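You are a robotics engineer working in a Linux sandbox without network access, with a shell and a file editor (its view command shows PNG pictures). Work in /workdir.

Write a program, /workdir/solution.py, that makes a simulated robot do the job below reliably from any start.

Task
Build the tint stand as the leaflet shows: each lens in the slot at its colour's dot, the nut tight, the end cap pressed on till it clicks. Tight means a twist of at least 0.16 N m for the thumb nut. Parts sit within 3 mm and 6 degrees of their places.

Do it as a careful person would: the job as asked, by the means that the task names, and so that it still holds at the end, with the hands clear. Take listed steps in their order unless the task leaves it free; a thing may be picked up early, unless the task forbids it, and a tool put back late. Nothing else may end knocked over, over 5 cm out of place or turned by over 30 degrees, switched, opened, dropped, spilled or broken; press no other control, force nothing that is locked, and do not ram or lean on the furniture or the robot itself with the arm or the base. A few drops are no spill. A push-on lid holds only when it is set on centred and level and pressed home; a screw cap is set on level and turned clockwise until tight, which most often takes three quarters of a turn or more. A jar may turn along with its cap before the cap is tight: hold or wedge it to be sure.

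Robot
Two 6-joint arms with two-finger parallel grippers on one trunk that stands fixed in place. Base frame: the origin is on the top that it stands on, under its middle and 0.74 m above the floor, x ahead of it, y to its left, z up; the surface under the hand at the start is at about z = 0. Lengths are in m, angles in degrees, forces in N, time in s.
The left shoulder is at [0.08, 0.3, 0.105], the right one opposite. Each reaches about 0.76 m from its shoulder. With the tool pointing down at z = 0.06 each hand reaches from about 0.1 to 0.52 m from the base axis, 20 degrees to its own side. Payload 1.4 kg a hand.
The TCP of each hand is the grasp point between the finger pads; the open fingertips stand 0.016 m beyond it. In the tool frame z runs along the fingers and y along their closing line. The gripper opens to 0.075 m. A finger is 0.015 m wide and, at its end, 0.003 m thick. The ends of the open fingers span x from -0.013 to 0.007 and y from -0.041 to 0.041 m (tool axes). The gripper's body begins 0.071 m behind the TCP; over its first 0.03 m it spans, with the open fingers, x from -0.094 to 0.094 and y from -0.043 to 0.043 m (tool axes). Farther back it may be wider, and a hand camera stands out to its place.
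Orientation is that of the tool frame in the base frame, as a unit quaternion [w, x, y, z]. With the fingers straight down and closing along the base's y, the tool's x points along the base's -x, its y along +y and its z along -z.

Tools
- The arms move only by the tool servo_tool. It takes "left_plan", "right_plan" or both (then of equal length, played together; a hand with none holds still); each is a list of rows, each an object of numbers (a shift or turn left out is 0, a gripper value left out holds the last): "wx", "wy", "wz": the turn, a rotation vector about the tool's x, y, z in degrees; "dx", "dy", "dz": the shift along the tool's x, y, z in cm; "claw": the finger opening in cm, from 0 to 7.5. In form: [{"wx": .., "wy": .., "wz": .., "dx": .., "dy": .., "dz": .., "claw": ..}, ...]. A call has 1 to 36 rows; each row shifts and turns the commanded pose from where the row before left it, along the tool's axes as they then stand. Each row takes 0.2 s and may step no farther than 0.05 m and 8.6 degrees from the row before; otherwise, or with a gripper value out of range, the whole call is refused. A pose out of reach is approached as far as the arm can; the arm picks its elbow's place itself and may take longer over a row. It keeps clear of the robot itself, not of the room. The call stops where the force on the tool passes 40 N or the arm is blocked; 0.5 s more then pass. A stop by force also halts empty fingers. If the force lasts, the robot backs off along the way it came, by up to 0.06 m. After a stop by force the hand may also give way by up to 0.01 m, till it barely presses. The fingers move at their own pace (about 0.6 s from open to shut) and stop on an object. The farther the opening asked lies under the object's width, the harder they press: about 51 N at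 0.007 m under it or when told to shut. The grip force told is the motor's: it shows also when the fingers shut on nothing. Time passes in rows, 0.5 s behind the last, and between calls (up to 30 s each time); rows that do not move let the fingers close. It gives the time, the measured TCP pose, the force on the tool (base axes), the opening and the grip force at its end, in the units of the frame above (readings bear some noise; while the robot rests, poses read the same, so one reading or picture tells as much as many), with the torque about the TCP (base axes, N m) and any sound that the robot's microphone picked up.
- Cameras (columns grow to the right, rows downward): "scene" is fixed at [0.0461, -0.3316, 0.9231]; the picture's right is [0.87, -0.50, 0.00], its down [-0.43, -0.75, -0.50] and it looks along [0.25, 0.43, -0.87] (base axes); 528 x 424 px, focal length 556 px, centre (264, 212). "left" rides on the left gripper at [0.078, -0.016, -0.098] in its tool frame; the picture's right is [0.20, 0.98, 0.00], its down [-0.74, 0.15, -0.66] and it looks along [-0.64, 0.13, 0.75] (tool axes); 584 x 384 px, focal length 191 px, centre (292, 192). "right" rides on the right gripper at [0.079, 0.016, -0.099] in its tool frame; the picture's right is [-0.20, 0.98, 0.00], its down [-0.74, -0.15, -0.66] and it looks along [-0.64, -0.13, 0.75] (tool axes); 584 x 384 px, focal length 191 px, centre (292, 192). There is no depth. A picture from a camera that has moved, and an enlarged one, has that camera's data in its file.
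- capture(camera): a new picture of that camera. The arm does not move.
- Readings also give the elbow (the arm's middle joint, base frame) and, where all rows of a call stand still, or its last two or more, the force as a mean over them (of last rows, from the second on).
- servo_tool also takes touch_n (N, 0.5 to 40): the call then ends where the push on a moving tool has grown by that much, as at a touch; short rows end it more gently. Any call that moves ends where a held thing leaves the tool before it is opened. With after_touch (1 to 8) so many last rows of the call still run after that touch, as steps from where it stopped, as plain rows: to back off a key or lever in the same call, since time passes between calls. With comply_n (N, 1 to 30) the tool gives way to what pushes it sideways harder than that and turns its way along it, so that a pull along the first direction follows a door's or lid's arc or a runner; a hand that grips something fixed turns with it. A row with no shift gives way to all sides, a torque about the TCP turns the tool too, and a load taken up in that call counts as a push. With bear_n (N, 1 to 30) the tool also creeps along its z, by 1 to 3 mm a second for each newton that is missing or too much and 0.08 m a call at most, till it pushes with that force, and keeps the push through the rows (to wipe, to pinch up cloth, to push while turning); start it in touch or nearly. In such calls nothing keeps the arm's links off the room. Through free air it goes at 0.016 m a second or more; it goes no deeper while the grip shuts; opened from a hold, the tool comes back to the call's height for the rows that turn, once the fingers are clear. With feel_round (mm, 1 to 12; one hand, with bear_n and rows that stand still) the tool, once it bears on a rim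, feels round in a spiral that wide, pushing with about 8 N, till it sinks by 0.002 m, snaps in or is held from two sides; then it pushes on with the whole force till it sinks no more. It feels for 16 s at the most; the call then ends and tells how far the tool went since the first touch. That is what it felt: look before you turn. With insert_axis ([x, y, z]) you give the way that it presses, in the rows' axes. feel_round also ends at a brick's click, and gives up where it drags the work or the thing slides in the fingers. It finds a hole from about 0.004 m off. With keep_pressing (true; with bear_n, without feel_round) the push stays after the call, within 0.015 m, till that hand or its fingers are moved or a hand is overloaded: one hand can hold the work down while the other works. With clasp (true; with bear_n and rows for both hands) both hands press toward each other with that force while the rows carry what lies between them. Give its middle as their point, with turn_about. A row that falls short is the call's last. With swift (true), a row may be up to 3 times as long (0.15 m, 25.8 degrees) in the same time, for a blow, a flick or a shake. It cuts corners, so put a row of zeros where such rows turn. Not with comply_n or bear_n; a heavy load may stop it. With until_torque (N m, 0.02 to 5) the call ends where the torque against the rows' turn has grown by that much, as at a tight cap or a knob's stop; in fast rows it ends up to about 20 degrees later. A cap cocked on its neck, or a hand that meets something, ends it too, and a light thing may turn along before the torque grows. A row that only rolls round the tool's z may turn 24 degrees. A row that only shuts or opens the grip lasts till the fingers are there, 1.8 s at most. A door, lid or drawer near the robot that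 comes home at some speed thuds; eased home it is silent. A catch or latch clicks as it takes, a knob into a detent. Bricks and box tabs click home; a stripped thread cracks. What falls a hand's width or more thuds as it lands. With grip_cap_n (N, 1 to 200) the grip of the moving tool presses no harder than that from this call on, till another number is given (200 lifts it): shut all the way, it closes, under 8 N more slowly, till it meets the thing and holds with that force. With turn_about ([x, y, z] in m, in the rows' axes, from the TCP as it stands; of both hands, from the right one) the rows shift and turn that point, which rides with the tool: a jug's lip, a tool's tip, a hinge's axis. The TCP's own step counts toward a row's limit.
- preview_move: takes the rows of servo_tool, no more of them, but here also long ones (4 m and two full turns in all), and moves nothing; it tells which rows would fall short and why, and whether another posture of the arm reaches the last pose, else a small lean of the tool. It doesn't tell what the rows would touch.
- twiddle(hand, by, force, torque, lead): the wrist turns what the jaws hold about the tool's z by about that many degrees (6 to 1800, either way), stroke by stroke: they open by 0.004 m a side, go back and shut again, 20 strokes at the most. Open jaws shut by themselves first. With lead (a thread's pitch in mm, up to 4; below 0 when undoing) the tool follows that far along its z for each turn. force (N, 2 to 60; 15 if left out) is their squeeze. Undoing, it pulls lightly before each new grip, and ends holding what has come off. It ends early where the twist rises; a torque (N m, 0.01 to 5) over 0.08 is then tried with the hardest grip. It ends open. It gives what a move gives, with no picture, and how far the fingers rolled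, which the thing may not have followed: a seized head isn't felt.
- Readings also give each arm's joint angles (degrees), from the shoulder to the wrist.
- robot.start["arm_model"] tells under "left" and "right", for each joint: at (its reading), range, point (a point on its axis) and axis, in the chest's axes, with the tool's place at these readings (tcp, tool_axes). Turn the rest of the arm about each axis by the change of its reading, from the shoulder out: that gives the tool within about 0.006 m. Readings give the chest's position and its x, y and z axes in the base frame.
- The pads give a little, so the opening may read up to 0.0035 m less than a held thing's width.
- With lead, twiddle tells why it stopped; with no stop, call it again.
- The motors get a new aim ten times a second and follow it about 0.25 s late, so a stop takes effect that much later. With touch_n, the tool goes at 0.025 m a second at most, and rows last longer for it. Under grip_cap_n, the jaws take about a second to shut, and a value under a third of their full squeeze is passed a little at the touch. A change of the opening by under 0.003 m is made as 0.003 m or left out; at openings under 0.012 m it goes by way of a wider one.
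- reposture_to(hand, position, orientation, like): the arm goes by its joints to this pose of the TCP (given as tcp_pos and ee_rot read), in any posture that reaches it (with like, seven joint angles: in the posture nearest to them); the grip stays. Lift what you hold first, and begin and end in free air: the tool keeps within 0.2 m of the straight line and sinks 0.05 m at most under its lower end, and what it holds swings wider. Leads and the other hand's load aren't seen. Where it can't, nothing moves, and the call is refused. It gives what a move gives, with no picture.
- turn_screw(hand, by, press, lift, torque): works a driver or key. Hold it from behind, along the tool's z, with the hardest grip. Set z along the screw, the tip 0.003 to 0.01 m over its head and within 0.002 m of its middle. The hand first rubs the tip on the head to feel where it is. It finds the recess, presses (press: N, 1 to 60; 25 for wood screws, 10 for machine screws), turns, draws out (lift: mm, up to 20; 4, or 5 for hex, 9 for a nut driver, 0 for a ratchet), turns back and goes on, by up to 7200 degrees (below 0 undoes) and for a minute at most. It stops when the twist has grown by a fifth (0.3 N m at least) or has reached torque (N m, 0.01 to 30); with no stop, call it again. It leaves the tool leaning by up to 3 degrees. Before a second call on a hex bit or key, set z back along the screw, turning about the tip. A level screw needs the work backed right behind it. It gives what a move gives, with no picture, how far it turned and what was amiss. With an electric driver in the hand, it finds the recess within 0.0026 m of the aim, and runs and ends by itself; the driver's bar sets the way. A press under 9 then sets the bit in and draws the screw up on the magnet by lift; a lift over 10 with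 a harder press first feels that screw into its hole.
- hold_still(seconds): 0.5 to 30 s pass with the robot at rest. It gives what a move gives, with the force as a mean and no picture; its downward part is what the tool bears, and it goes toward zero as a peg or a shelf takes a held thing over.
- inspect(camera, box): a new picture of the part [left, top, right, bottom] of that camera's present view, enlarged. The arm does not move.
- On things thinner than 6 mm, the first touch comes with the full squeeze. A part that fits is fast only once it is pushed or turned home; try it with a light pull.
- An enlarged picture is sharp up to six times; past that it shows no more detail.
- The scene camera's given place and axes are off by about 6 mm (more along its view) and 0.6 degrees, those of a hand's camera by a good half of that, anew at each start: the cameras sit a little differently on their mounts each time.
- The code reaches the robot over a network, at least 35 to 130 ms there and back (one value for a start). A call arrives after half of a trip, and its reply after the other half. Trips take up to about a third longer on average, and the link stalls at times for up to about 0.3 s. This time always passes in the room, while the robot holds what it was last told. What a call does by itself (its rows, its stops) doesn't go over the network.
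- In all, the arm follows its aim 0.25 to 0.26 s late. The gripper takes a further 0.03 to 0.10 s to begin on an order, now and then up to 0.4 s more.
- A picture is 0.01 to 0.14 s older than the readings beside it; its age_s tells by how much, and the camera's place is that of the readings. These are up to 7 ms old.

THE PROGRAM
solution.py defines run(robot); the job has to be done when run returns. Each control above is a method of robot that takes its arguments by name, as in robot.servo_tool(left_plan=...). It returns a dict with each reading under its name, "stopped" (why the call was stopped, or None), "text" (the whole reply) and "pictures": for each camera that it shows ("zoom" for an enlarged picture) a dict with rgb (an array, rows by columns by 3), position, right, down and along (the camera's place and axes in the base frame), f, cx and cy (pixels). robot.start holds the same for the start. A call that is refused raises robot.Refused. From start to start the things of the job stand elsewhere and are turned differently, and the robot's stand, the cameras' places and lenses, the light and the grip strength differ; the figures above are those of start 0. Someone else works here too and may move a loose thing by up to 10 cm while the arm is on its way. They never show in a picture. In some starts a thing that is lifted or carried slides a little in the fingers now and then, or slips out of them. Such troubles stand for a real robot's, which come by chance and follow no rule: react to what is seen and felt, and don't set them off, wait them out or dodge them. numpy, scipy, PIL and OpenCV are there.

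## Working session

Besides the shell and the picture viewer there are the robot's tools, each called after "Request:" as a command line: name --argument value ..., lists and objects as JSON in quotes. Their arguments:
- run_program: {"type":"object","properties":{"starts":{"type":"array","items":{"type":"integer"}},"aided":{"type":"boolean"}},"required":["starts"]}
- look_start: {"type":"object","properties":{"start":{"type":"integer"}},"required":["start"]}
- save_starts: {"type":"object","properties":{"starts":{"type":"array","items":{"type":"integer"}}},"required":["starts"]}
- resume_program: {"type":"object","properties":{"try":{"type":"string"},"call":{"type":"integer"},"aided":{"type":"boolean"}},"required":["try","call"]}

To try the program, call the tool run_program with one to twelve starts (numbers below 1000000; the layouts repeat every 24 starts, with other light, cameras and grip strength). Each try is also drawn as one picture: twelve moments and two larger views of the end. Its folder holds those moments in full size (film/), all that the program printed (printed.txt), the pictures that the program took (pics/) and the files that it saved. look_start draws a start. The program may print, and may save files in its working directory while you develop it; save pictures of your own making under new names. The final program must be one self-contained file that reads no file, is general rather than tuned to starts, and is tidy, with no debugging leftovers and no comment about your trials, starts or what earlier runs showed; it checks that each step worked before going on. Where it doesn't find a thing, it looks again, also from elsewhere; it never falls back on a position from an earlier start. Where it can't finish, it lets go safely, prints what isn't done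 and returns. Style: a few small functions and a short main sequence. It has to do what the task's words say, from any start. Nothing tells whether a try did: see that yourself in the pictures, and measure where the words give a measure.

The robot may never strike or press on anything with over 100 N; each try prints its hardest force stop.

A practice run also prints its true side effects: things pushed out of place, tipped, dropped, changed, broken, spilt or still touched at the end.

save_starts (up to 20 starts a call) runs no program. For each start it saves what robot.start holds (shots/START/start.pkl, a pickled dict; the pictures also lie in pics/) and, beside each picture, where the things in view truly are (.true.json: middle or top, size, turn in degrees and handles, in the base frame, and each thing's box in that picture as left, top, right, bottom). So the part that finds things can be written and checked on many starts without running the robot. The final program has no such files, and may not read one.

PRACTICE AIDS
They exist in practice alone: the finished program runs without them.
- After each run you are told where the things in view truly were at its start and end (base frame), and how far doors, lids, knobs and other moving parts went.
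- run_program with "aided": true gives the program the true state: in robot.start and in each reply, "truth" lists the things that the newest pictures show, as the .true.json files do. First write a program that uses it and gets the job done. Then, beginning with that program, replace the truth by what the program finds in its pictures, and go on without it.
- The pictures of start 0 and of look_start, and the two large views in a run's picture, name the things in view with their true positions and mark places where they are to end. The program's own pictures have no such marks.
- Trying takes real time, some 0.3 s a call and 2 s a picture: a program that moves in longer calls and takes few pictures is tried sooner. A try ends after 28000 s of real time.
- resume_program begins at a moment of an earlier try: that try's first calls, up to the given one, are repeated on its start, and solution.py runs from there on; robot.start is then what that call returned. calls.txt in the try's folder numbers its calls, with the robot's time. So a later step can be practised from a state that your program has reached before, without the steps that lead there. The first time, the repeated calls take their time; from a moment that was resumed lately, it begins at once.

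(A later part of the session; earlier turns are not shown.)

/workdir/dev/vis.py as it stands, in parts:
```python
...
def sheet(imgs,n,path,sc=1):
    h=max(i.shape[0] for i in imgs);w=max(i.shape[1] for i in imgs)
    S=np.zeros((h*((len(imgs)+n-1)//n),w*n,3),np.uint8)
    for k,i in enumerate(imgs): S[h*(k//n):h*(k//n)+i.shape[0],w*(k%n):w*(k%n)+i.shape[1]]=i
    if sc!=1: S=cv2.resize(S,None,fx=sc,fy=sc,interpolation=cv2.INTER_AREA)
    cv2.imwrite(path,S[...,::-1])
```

```bash
cd /workdir; grep -v '  fit' runs/048_start11/log.txt | grep -v -E 'joint angles|elbow|chest|^left_|ee_rot|^time' | cut -c1-230 | head -130; tail -5 runs/048_start11/printed.txt
```

```text
[497 1090s] 36 deg: 35.7 F [2.7, 2.3, 3.6] M [0.07, -0.03, 0.09] 0.0276 None
[498 1092s] 39 deg: 38.4 F [2.1, 2.8, 2.8] M [0.03, -0.09, 0.15] 0.0276 None
[499 1093s] 42 deg: 41.6 F [2.5, 2.7, 4.3] M [0.02, 0.01, 0.17] 0.0276 None
[500 1094s] 45 deg: 44.4 F [1.8, 1.7, 1.2] M [0.06, -0.06, 0.16] 0.0276 None
[501 1096s] 48 deg: 47.8 F [0.4, -1.8, -1.3] M [0.1, 0.06, 0.15] 0.0276 None
[502 1097s] 51 deg: 50.5 F [1.4, 2.0, 3.0] M [-0.01, 0.15, 0.22] 0.0276 None
[503 1098s] 54 deg: 53.3 F [1.0, 0.4, 2.2] M [-0.02, 0.15, 0.22] 0.0276 None
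[504 1098s] (11.0, [0.222, 0.004, 0.1])
[505 1100s] 57 deg: 56.3 F [1.7, 2.3, 4.7] M [-0.1, 0.12, 0.22] 0.0276 None
[506 1100s] (11.0, [0.222, 0.004, 0.1])
[507 1102s] 60 deg: 59.3 F [2.7, 2.9, 5.1] M [0.08, 0.22, 0.29] 0.0276 None
[508 1102s] (11.0, [0.222, 0.004, 0.1])
[509 1103s] 63 deg: 62.4 F [2.1, -1.2, 0.4] M [0.22, 0.38, 0.27] 0.0276 None
[510 1103s] (11.0, [0.222, 0.004, 0.1])
[511 1105s] 66 deg: 65.1 F [0.6, -3.8, 0.5] M [0.2, 0.34, 0.29] 0.0276 None
[512 1105s] (11.0, [0.221, 0.004, 0.1])
[513 1106s] 69 deg: 68.3 F [0.3, -4.6, -0.5] M [0.23, 0.35, 0.35] 0.0276 None
[514 1106s] (11.0, [0.221, 0.004, 0.1])
[515 1108s] 72 deg: 70.5 F [1.0, -3.3, -0.8] M [0.17, 0.31, 0.37] 0.0276 None
[516 1108s] (11.0, [0.221, 0.004, 0.1])
[517 1109s] 75 deg: 73.3 F [1.1, -1.6, 0.1] M [0.14, 0.4, 0.47] 0.0276 None
[518 1109s] (10.0, [0.221, 0.004, 0.1])
[519 1111s] 78 deg: 76.4 F [0.3, -4.3, 0.6] M [0.17, 0.29, 0.41] 0.0276 None
[520 1111s] (10.0, [0.221, 0.004, 0.1])
[521 1112s] 81 deg: 78.9 F [-0.5, -4.6, 0.9] M [0.01, 0.14, 0.48] 0.0276 None
[522 1112s] (10.0, [0.221, 0.004, 0.1])
[523 1114s] 84 deg: 82.4 F [0.1, -3.7, -0.1] M [0.04, 0.22, 0.44] 0.0274 None
[524 1114s] (10.0, [0.221, 0.004, 0.1])
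[525 1115s] 87 deg: 85.9 F [0.6, -5.3, 0.1] M [0.14, 0.16, 0.33] 0.027 None
[526 1115s] (10.0, [0.221, 0.004, 0.1])
[527 1117s] open F [0.0, -0.8, -0.6] M [0.03, -0.02, -0.01] 0.04 None
[529 1121s] park right
[530 1125s] CHECKPOINT 530 nut real 554 cpu 2
[530 1125s] pick right cap
[541 1146s] CHECKPOINT 541 cap over real 574 cpu 3
[543 1146s] line up [ 7.5  6.7  5.3 -0.7  0.4  0. ]
[548 1152s] line up [ 0.7  0.1  0.2 -0.   0.  -0.1]
[554 1179s] felt 6 0.1979 F [-0.2, -0.6, 12.7] M [-0.05, -0.02, -0.08] 0.0158 None
[554 1179s] .1, 64.3, 92.3, 2.0]
right joints allow a turn about the tool's z of: [120.0, -120.0]
the right tool went since the first touch: [-0.0005, 0.0013, -0.0003]
[555 1195s] felt 14 0.1976 F [0.6, 0.1, 11.4] M [0.06, 0.05, -0.03] 0.0158 None
[555 1195s] .3, 60.1, 91.1, 1.6]
right joints allow a turn about the tool's z of: [120.0, -120.0]
the right tool went since the first touch: [0.0001, -0.0002, -0.0005]
[556 1212s] felt 22 0.1975 F [-2.2, -4.5, 7.9] M [0.03, -0.05, -0.06] 0.0158 None
[556 1212s] , 88.7, 61.5, 90.2, 1.0]
right joints allow a turn about the tool's z of: [120.0, -120.0]
the right tool went since the first touch: [-0.0003, 0.0011, 0.0]
[557 1220s] heard: snap
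[557 1220s] felt 30 0.1891 F [-3.7, -4.9, 6.5] M [-0.02, 0.03, 0.01] 0.0156 stopped in row 3 (right hand): it sank and bears again, or is held from two sides; the commanded pose is now the measured one
[557 1220s] l went since the first touch: [0.0009, 0.0025, -0.0088]
heard: snap
stopped in row 3 (right hand): it sank and bears again, or is held from two sides; the commanded pose is now the measured one
[560 1224s] H 0.18829681012390176
[561 1224s] H 0.188839188793259
[561 1224s] park right
[562 1229s] CHECKPOINT 562 end real 721 cpu 6
```

```bash
cd /workdir; grep -E '^\[5(3|4|5|6)' runs/048_start11/log.txt | grep -v '^\[55[4-7]' | cut -c1-200; python3 - <<'EOF'
import sys,glob; sys.path.insert(0,'dev')
import vis,cv2
fs=[f for f in sorted(glob.glob('runs/048_start11/ov/*.jpg')) if int(f.split('/')[-1][:4])>=539]
print([f.split('/')[-1] for f in fs])
vis.sheet([cv2.imread(f)[...,::-1] for f in fs[:12]],3,'v.png',0.9)
EOF
```

```text
[530 1125s] CHECKPOINT 530 nut real 554 cpu 2
[530 1125s] pick right cap
[533 1130s]   fit right cap 0.87 moved [-0.1 -0.1 -0.  -0.  -0.   0. ] 
[535 1133s]   fit right cap 0.79 moved [ 0.  0. -0. -0. -0. -0.] 
[540 1140s]   fit right cap 0.73 moved [-0.3 -0.3 -0.5 -0.2 -0.1  0. ] 
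[541 1146s] CHECKPOINT 541 cap over real 574 cpu 3
[542 1146s]   fit right stand 0.73 moved [-0.  -0.1  0.   0.  -0.  -0. ] err [ 5.3 -3.2 -0.1] dyaw 3 tilt 0 z [0.0, 0.199]
[542 1146s]   fit right cap 0.7 moved [ 0.  -0.   0.  -0.1 -0.1  0. ] 
[542 1146s]   fit right cap 0.72 moved [ 0.  -0.   0.  -0.1 -0.2  0. ] 
[542 1146s]   fit right cap 0.72 moved [ 0.  -0.   0.1 -0.2 -0.2  0.1] 
[543 1146s]   fit left stand 0.5 moved [-0. -0.  0.  0. -0.  0.] err [ 5.3 -3.2 -0.1] dyaw 3 tilt 0 z [0.0, 0.199]
[543 1146s]   fit left stand 0.48 moved [ 0.5  2.   0.  -0.  -0.   0. ] err [ 7.4 -3.2 -0.1] dyaw 3 tilt 0 z [0.0, 0.199]
[543 1146s]   fit left stand 0.69 moved [-0.1 -2.7 -0.   0.   0.   0.1] err [ 2.7 -3.7 -0.1] dyaw 4 tilt 0 z [0.0, 0.199]
[543 1146s]   fit left cap 0.85 moved [ 0.4  0.2 -0.6 -0.1  0.5 -0. ] 
[543 1146s] line up [ 7.5  6.7  5.3 -0.7  0.4  0. ]
[547 1152s]   fit right stand None moved [ 0.  0. -0. -0.  0.  0.] err [ 4.7 -7.6 -0.1] dyaw 3 tilt 0 z [0.0, 0.199]
[547 1152s]   fit right cap 0.67 moved [ 0. -0.  0.  0. -0.  0.] 
[547 1152s]   fit right cap 0.67 moved [ 0.  -0.1  0.   0.1 -0.1  0. ] 
[547 1152s]   fit right cap 0.67 moved [-0.  -0.   0.   0.2 -0.1  0.2] 
[548 1152s]   fit left stand 0.61 moved [ 0.4 -0.1  0.  -0.   0.   0.1] err [ 4.7 -8.1 -0.1] dyaw 4 tilt 0 z [0.0, 0.199]
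[548 1152s]   fit left stand 0.61 moved [ 0.7 -0.2  0.  -0.  -0.  -0. ] err [ 4.7 -8.4 -0.1] dyaw 3 tilt 0 z [0.0, 0.199]
[548 1152s]   fit left stand 0.62 moved [ 4.6  6.1  0.  -0.   0.   0.1] err [ 11.7 -10.7  -0.1] dyaw 4 tilt 0 z [0.0, 0.199]
[548 1152s]   fit left cap 0.86 moved [ 0.1 -0.2 -0.  -0.1  0.1 -0. ] 
[548 1152s] line up [ 0.7  0.1  0.2 -0.   0.  -0.1]
[560 1224s]   fit left cap 0.81 moved [ 0.   0.   1.3 -0.1 -0.4 -0.6] 
[560 1224s] H 0.18829681012390176
[561 1224s]   fit right cap 0.79 moved [-5.3  1.9  0.6  0.1  0.1 -0.2] 
[561 1224s] H 0.188839188793259
[561 1224s] park right
[562 1229s] CHECKPOINT 562 end real 721 cpu 6
['0540_003_cap.jpg', '0542_004_stand.jpg', '0542_005_cap.jpg', '0542_006_cap.jpg', '0542_007_cap.jpg', '0543_008_stand.jpg', '0543_009_stand.jpg', '0543_010_stand.jpg', '0543_011_cap.jpg', '0547_013_cap.jpg', '0547_014_cap.jpg', '0547_015_cap.jpg', '0548_016_stand.jpg', '0548_017_stand.jpg', '0548_018_stand.jpg', '0548_019_cap.jpg', '0560_020_cap.jpg', '0561_021_cap.jpg']
```

View /workdir/v.png

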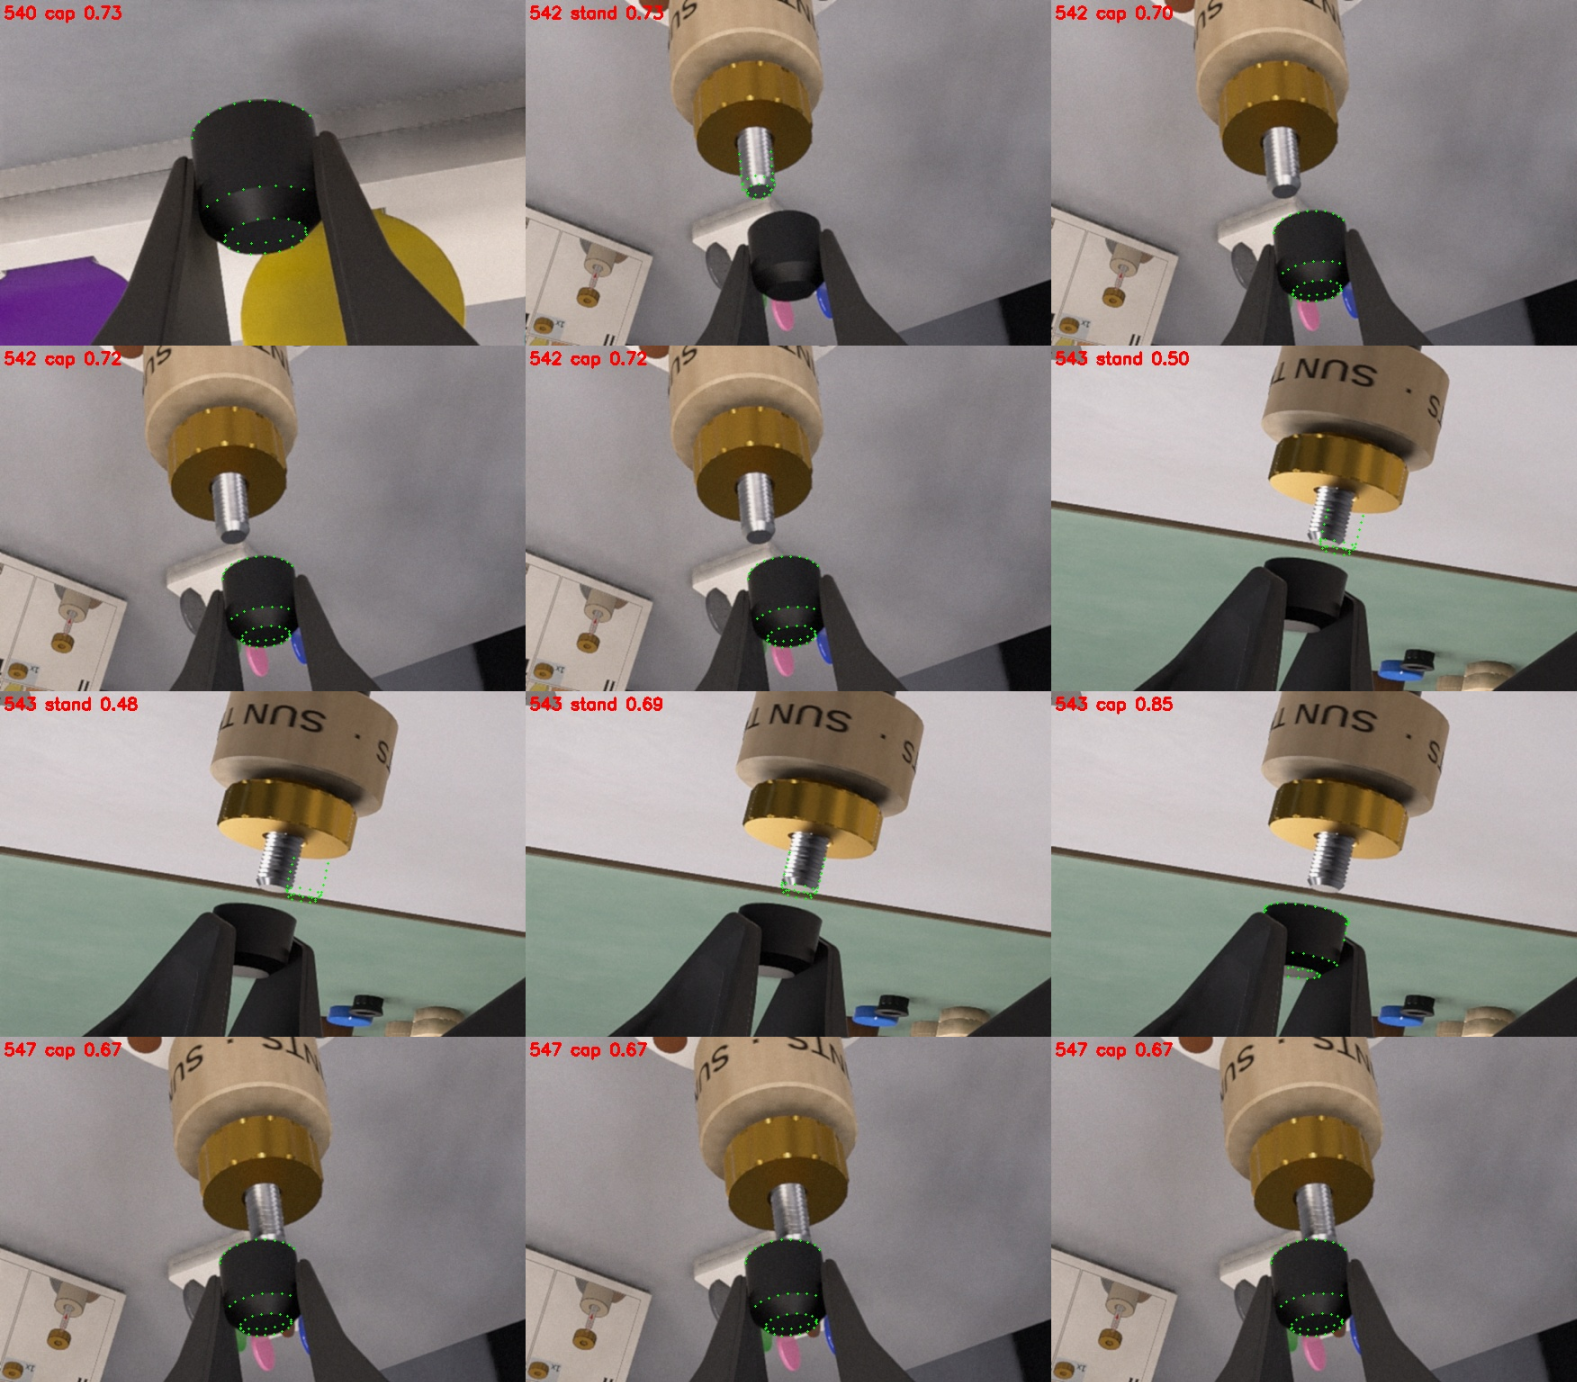

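```bash
cd /workdir; grep -E 'fit .* (stand|nut)' runs/047_start11/log.txt | cut -c1-150 | head -40; grep -E 'fit .* stand' runs/033_start11/log.txt | cut -c1-130 | tail -32
```

```text
[372 0s]   fit right stand 0.8 moved [-0.   0.1  0.  -0.  -0.   0. ] err [ 3.7 -3.2 -0.1] dyaw 0 tilt 0 z [0.0, 0.199]
[372 0s]   fit right nut 0.83 moved [ 0.  -0.1  0.  -0.1  0.1  0. ] 
[373 0s]   fit left stand 0.77 moved [ 0.1 -0.1  0.   0.   0.   0. ] err [ 3.6 -3.3 -0.1] dyaw 0 tilt 0 z [0.0, 0.199]
[373 0s]   fit left nut 0.73 moved [ 1.1  0.2 -1.3 -0.3 -0.  -0. ] 
[378 670s]   fit right stand 0.61 moved [ 0.   0.1 -0.  -0.   0.  -0. ] err [ 3.6 -3.5 -0.1] dyaw 0 tilt 0 z [0.0, 0.199]
[378 670s]   fit right stand 0.86 moved [ 0.9 -0.1  0.  -0.   0.   0. ] err [ 3.6 -4.3 -0.1] dyaw 0 tilt 0 z [0.0, 0.199]
[378 670s]   fit right nut 0.87 moved [-0.  -0.   0.   0.1  0.   0.1] 
[379 670s]   fit left stand 0.74 moved [ 0.3 -0.2  0.   0.   0.   0. ] err [ 3.5 -4.6 -0.1] dyaw 0 tilt 0 z [0.0, 0.199]
[379 670s]   fit left nut 0.75 moved [-0.4  0.6 -0.2 -0.3 -0.1  0. ] 
[387 687s]   fit right nut 0.81 moved [ 0.1  0.1  1.1  0.  -0.1  0.1] 
[393 702s]   fit right nut 0.83 moved [-0.1  0.2  0.8 -0.2  0.1  0.3] 
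[399 721s]   fit right nut 0.81 moved [-0.2  0.2  0.4 -0.   0.1 -0.1] 
[409 757s]   fit right nut 0.78 moved [-0.1  0.1  0.1 -0.1  0.1  0.1] 
[423 810s]   fit right nut 0.8 moved [-0.1  0.  -0.1 -0.   0.1  0.1] 
[437 863s]   fit right nut 0.81 moved [-0.   0.   0.1 -0.1  0.   0.1] 
[451 918s]   fit right nut 0.82 moved [ 0.1 -0.1 -0.4  0.   0.2 -0.3] 
[465 973s]   fit right nut 0.87 moved [ 0.1 -0.1 -0.3  0.   0.2 -0.2] 
[479 1025s]   fit right nut 0.8 moved [ 0.1 -0.1 -0.1 -0.   0.1 -0.1] 
[493 1079s]   fit right nut 0.78 moved [ 0.  -0.  -0.  -0.1  0.1  0. ] 
[499 1094s]   fit right nut 0.72 moved [-0.1 -0.2 -0.1 -0.  -0.1  0. ] 
[505 1101s]   fit right nut 0.85 moved [-0.  -0.3  0.4  0.1  0.2 -0.1] 
[511 1107s]   fit right nut 0.89 moved [-0.  -0.1  0.2 -0.   0.2  0.1] 
[517 1112s]   fit right nut 0.89 moved [-0.  -0.1  0.1  0.2  0.1 -0. ] 
[140 234s]   fit left stand 0.87 moved [-0.7 -0.1  0.  -0.   0.   0.4] err [ 2.3 -4.8 -0.4] dyaw 77 tilt 0 z [0.0, 0.199]
[143 238s]   fit left stand 0.81 moved [ 0.2  0.5 -0.  -0.   0.  -0. ] err [ 2.5 -4.2 -0.5] dyaw 77 tilt 0 z [0.0, 0.199]
[146 241s]   fit left stand 0.79 moved [ 0.1  0.2  0.  -0.   0.   0.2] err [ 2.6 -4.  -0.4] dyaw 77 tilt 0 z [0.0, 0.199]
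[151 253s]   fit right stand 0.61 moved [0.4 0.3 0.  0.  0.  0.2] err [ 3.1 -3.7 -0.4] dyaw 78 tilt 0 z [0.0, 0.199]
[154 257s]   fit right stand 0.72 moved [0.2 0.  0.  0.  0.  0. ] err [ 3.3 -3.7 -0.4] dyaw 78 tilt 0 z [0.0, 0.199]
[157 260s]   fit right stand 0.77 moved [-0.1  0.1  0.   0.   0.   0.1] err [ 3.2 -3.6 -0.4] dyaw 78 tilt 0 z [0.0, 0.199]
[172 288s]   fit right stand 0.75 moved [ 0.2  0.   0.  -0.   0.  -1. ] err [ 3.4 -3.8 -0.4] dyaw 1 tilt 0 z [0.0, 0.199]
[173 288s]   fit left stand None moved [-0. -0.  0. -0.  0.  0.] err [ 3.4 -3.8 -0.4] dyaw 1 tilt 0 z [0.0, 0.199]
[178 295s]   fit right stand 0.71 moved [ 0.1  0.   0.  -0.   0.  -0.5] err [ 3.4 -4.  -0.4] dyaw 0 tilt 0 z [0.0, 0.199]
[179 295s]   fit left stand None moved [ 0.  0.  0. -0.  0. -0.] err [ 3.4 -4.  -0.4] dyaw 0 tilt 0 z [0.0, 0.199]
[204 346s]   fit left stand 0.54 moved [-0.  -0.2 -0.  -0.   0.   0. ] err [ 3.1 -3.7 -0.4] dyaw 0 tilt 0 z [0.0, 0.199]
[205 346s]   fit right stand None moved [ 0. -0. -0.  0.  0. -0.] err [ 3.1 -3.7 -0.4] dyaw 0 tilt 0 z [0.0, 0.199]
[210 353s]   fit left stand 0.79 moved [-0.   0.1 -0.  -0.  -0.   0. ] err [ 3.2 -3.7 -0.4] dyaw 0 tilt 0 z [0.0, 0.199]
[211 353s]   fit right stand None moved [ 0.  0.  0. -0. -0.  0.] err [ 3.2 -3.7 -0.4] dyaw 0 tilt 0 z [0.0, 0.199]
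[237 406s]   fit right stand 0.7 moved [ 0.1  0.1  0.  -0.   0.   0.1] err [ 3.4 -3.6 -0.3] dyaw 0 tilt 0 z [0.0, 0.199]
[238 406s]   fit left stand None moved [ 0. -0.  0.  0.  0. -0.] err [ 3.4 -3.6 -0.3] dyaw 0 tilt 0 z [0.0, 0.199]
[243 413s]   fit right stand 0.71 moved [ 0.1  0.  -0.  -0.   0.  -0.1] err [ 3.4 -3.7 -0.3] dyaw 0 tilt 0 z [0.0, 0.199]
[244 413s]   fit left stand None moved [ 0.  0.  0. -0. -0.  0.] err [ 3.4 -3.7 -0.3] dyaw 0 tilt 0 z [0.0, 0.199]
[270 472s]   fit right stand 0.68 moved [-0.1 -0.  -0.  -0.   0.  -0.1] err [ 3.4 -3.4 -0.3] dyaw 0 tilt 0 z [0.0, 0.199]
[271 472s]   fit left stand None moved [ 0.  0.  0. -0. -0.  0.] err [ 3.4 -3.4 -0.3] dyaw 0 tilt 0 z [0.0, 0.199]
[276 480s]   fit right stand 0.74 moved [-0.1  0.  -0.  -0.  -0.  -0.2] err [ 3.3 -3.3 -0.3] dyaw -0 tilt 0 z [0.0, 0.199]
[277 480s]   fit left stand None moved [ 0.  0.  0.  0.  0. -0.] err [ 3.3 -3.3 -0.3] dyaw -0 tilt 0 z [0.0, 0.199]
[307 546s]   fit right stand 0.8 moved [ 0.   0.   0.  -0.   0.   0.2] err [ 3.7 -3.5 -0.2] dyaw 0 tilt 0 z [0.0, 0.199]
[308 546s]   fit left stand None moved [-0. -0.  0.  0.  0.  0.] err [ 3.7 -3.5 -0.2] dyaw 0 tilt 0 z [0.0, 0.199]
[311 550s]   fit right stand 0.89 moved [ 0.  -0.   0.  -0.   0.   0.1] err [ 3.7 -3.6 -0.2] dyaw 0 tilt 0 z [0.0, 0.199]
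[312 550s]   fit left stand None moved [ 0.  0.  0.  0. -0.  0.] err [ 3.7 -3.6 -0.2] dyaw 0 tilt 0 z [0.0, 0.199]
[337 600s]   fit left stand 0.84 moved [ 0.  -0.1 -0.  -0.  -0.  -0.3] err [ 3.6 -3.4 -0.2] dyaw 0 tilt 0 z [0.0, 0.199]
[338 600s]   fit right stand None moved [ 0.  0.  0.  0.  0. -0.] err [ 3.6 -3.4 -0.2] dyaw 0 tilt 0 z [0.0, 0.199]
[343 607s]   fit left stand 0.29 moved [-0.   0.1 -0.  -0.  -0.   0. ] err [ 3.7 -3.4 -0.2] dyaw 0 tilt 0 z [0.0, 0.199]
[344 607s]   fit right stand None moved [ 0.  0.  0. -0.  0. -0.] err [ 3.6 -3.4 -0.2] dyaw 0 tilt 0 z [0.0, 0.199]
[346 607s]   fit right stand None moved [ 0.  0.  0. -0. -0. -0.] err [ 3.6 -3.4 -0.2] dyaw 0 tilt 0 z [0.0, 0.199]
```

```bash
cd /workdir; python3 - <<'EOF'
import sys,glob; sys.path.insert(0,'dev')
import vis,cv2
fs=sorted(glob.glob('runs/048_start11/ov/056*.jpg'))
vis.sheet([cv2.imread(f)[...,::-1] for f in fs[:12]],2,'v.png',1)
EOF
cat runs/048_start11/printed.txt | tail -5; ls runs/048_start11
```

```text
calls.txt
ck_530.pkl
ck_541.pkl
ck_562.pkl
film
film.png
log.txt
ov
pics
plays.jsonl
printed.txt
solution.py
```

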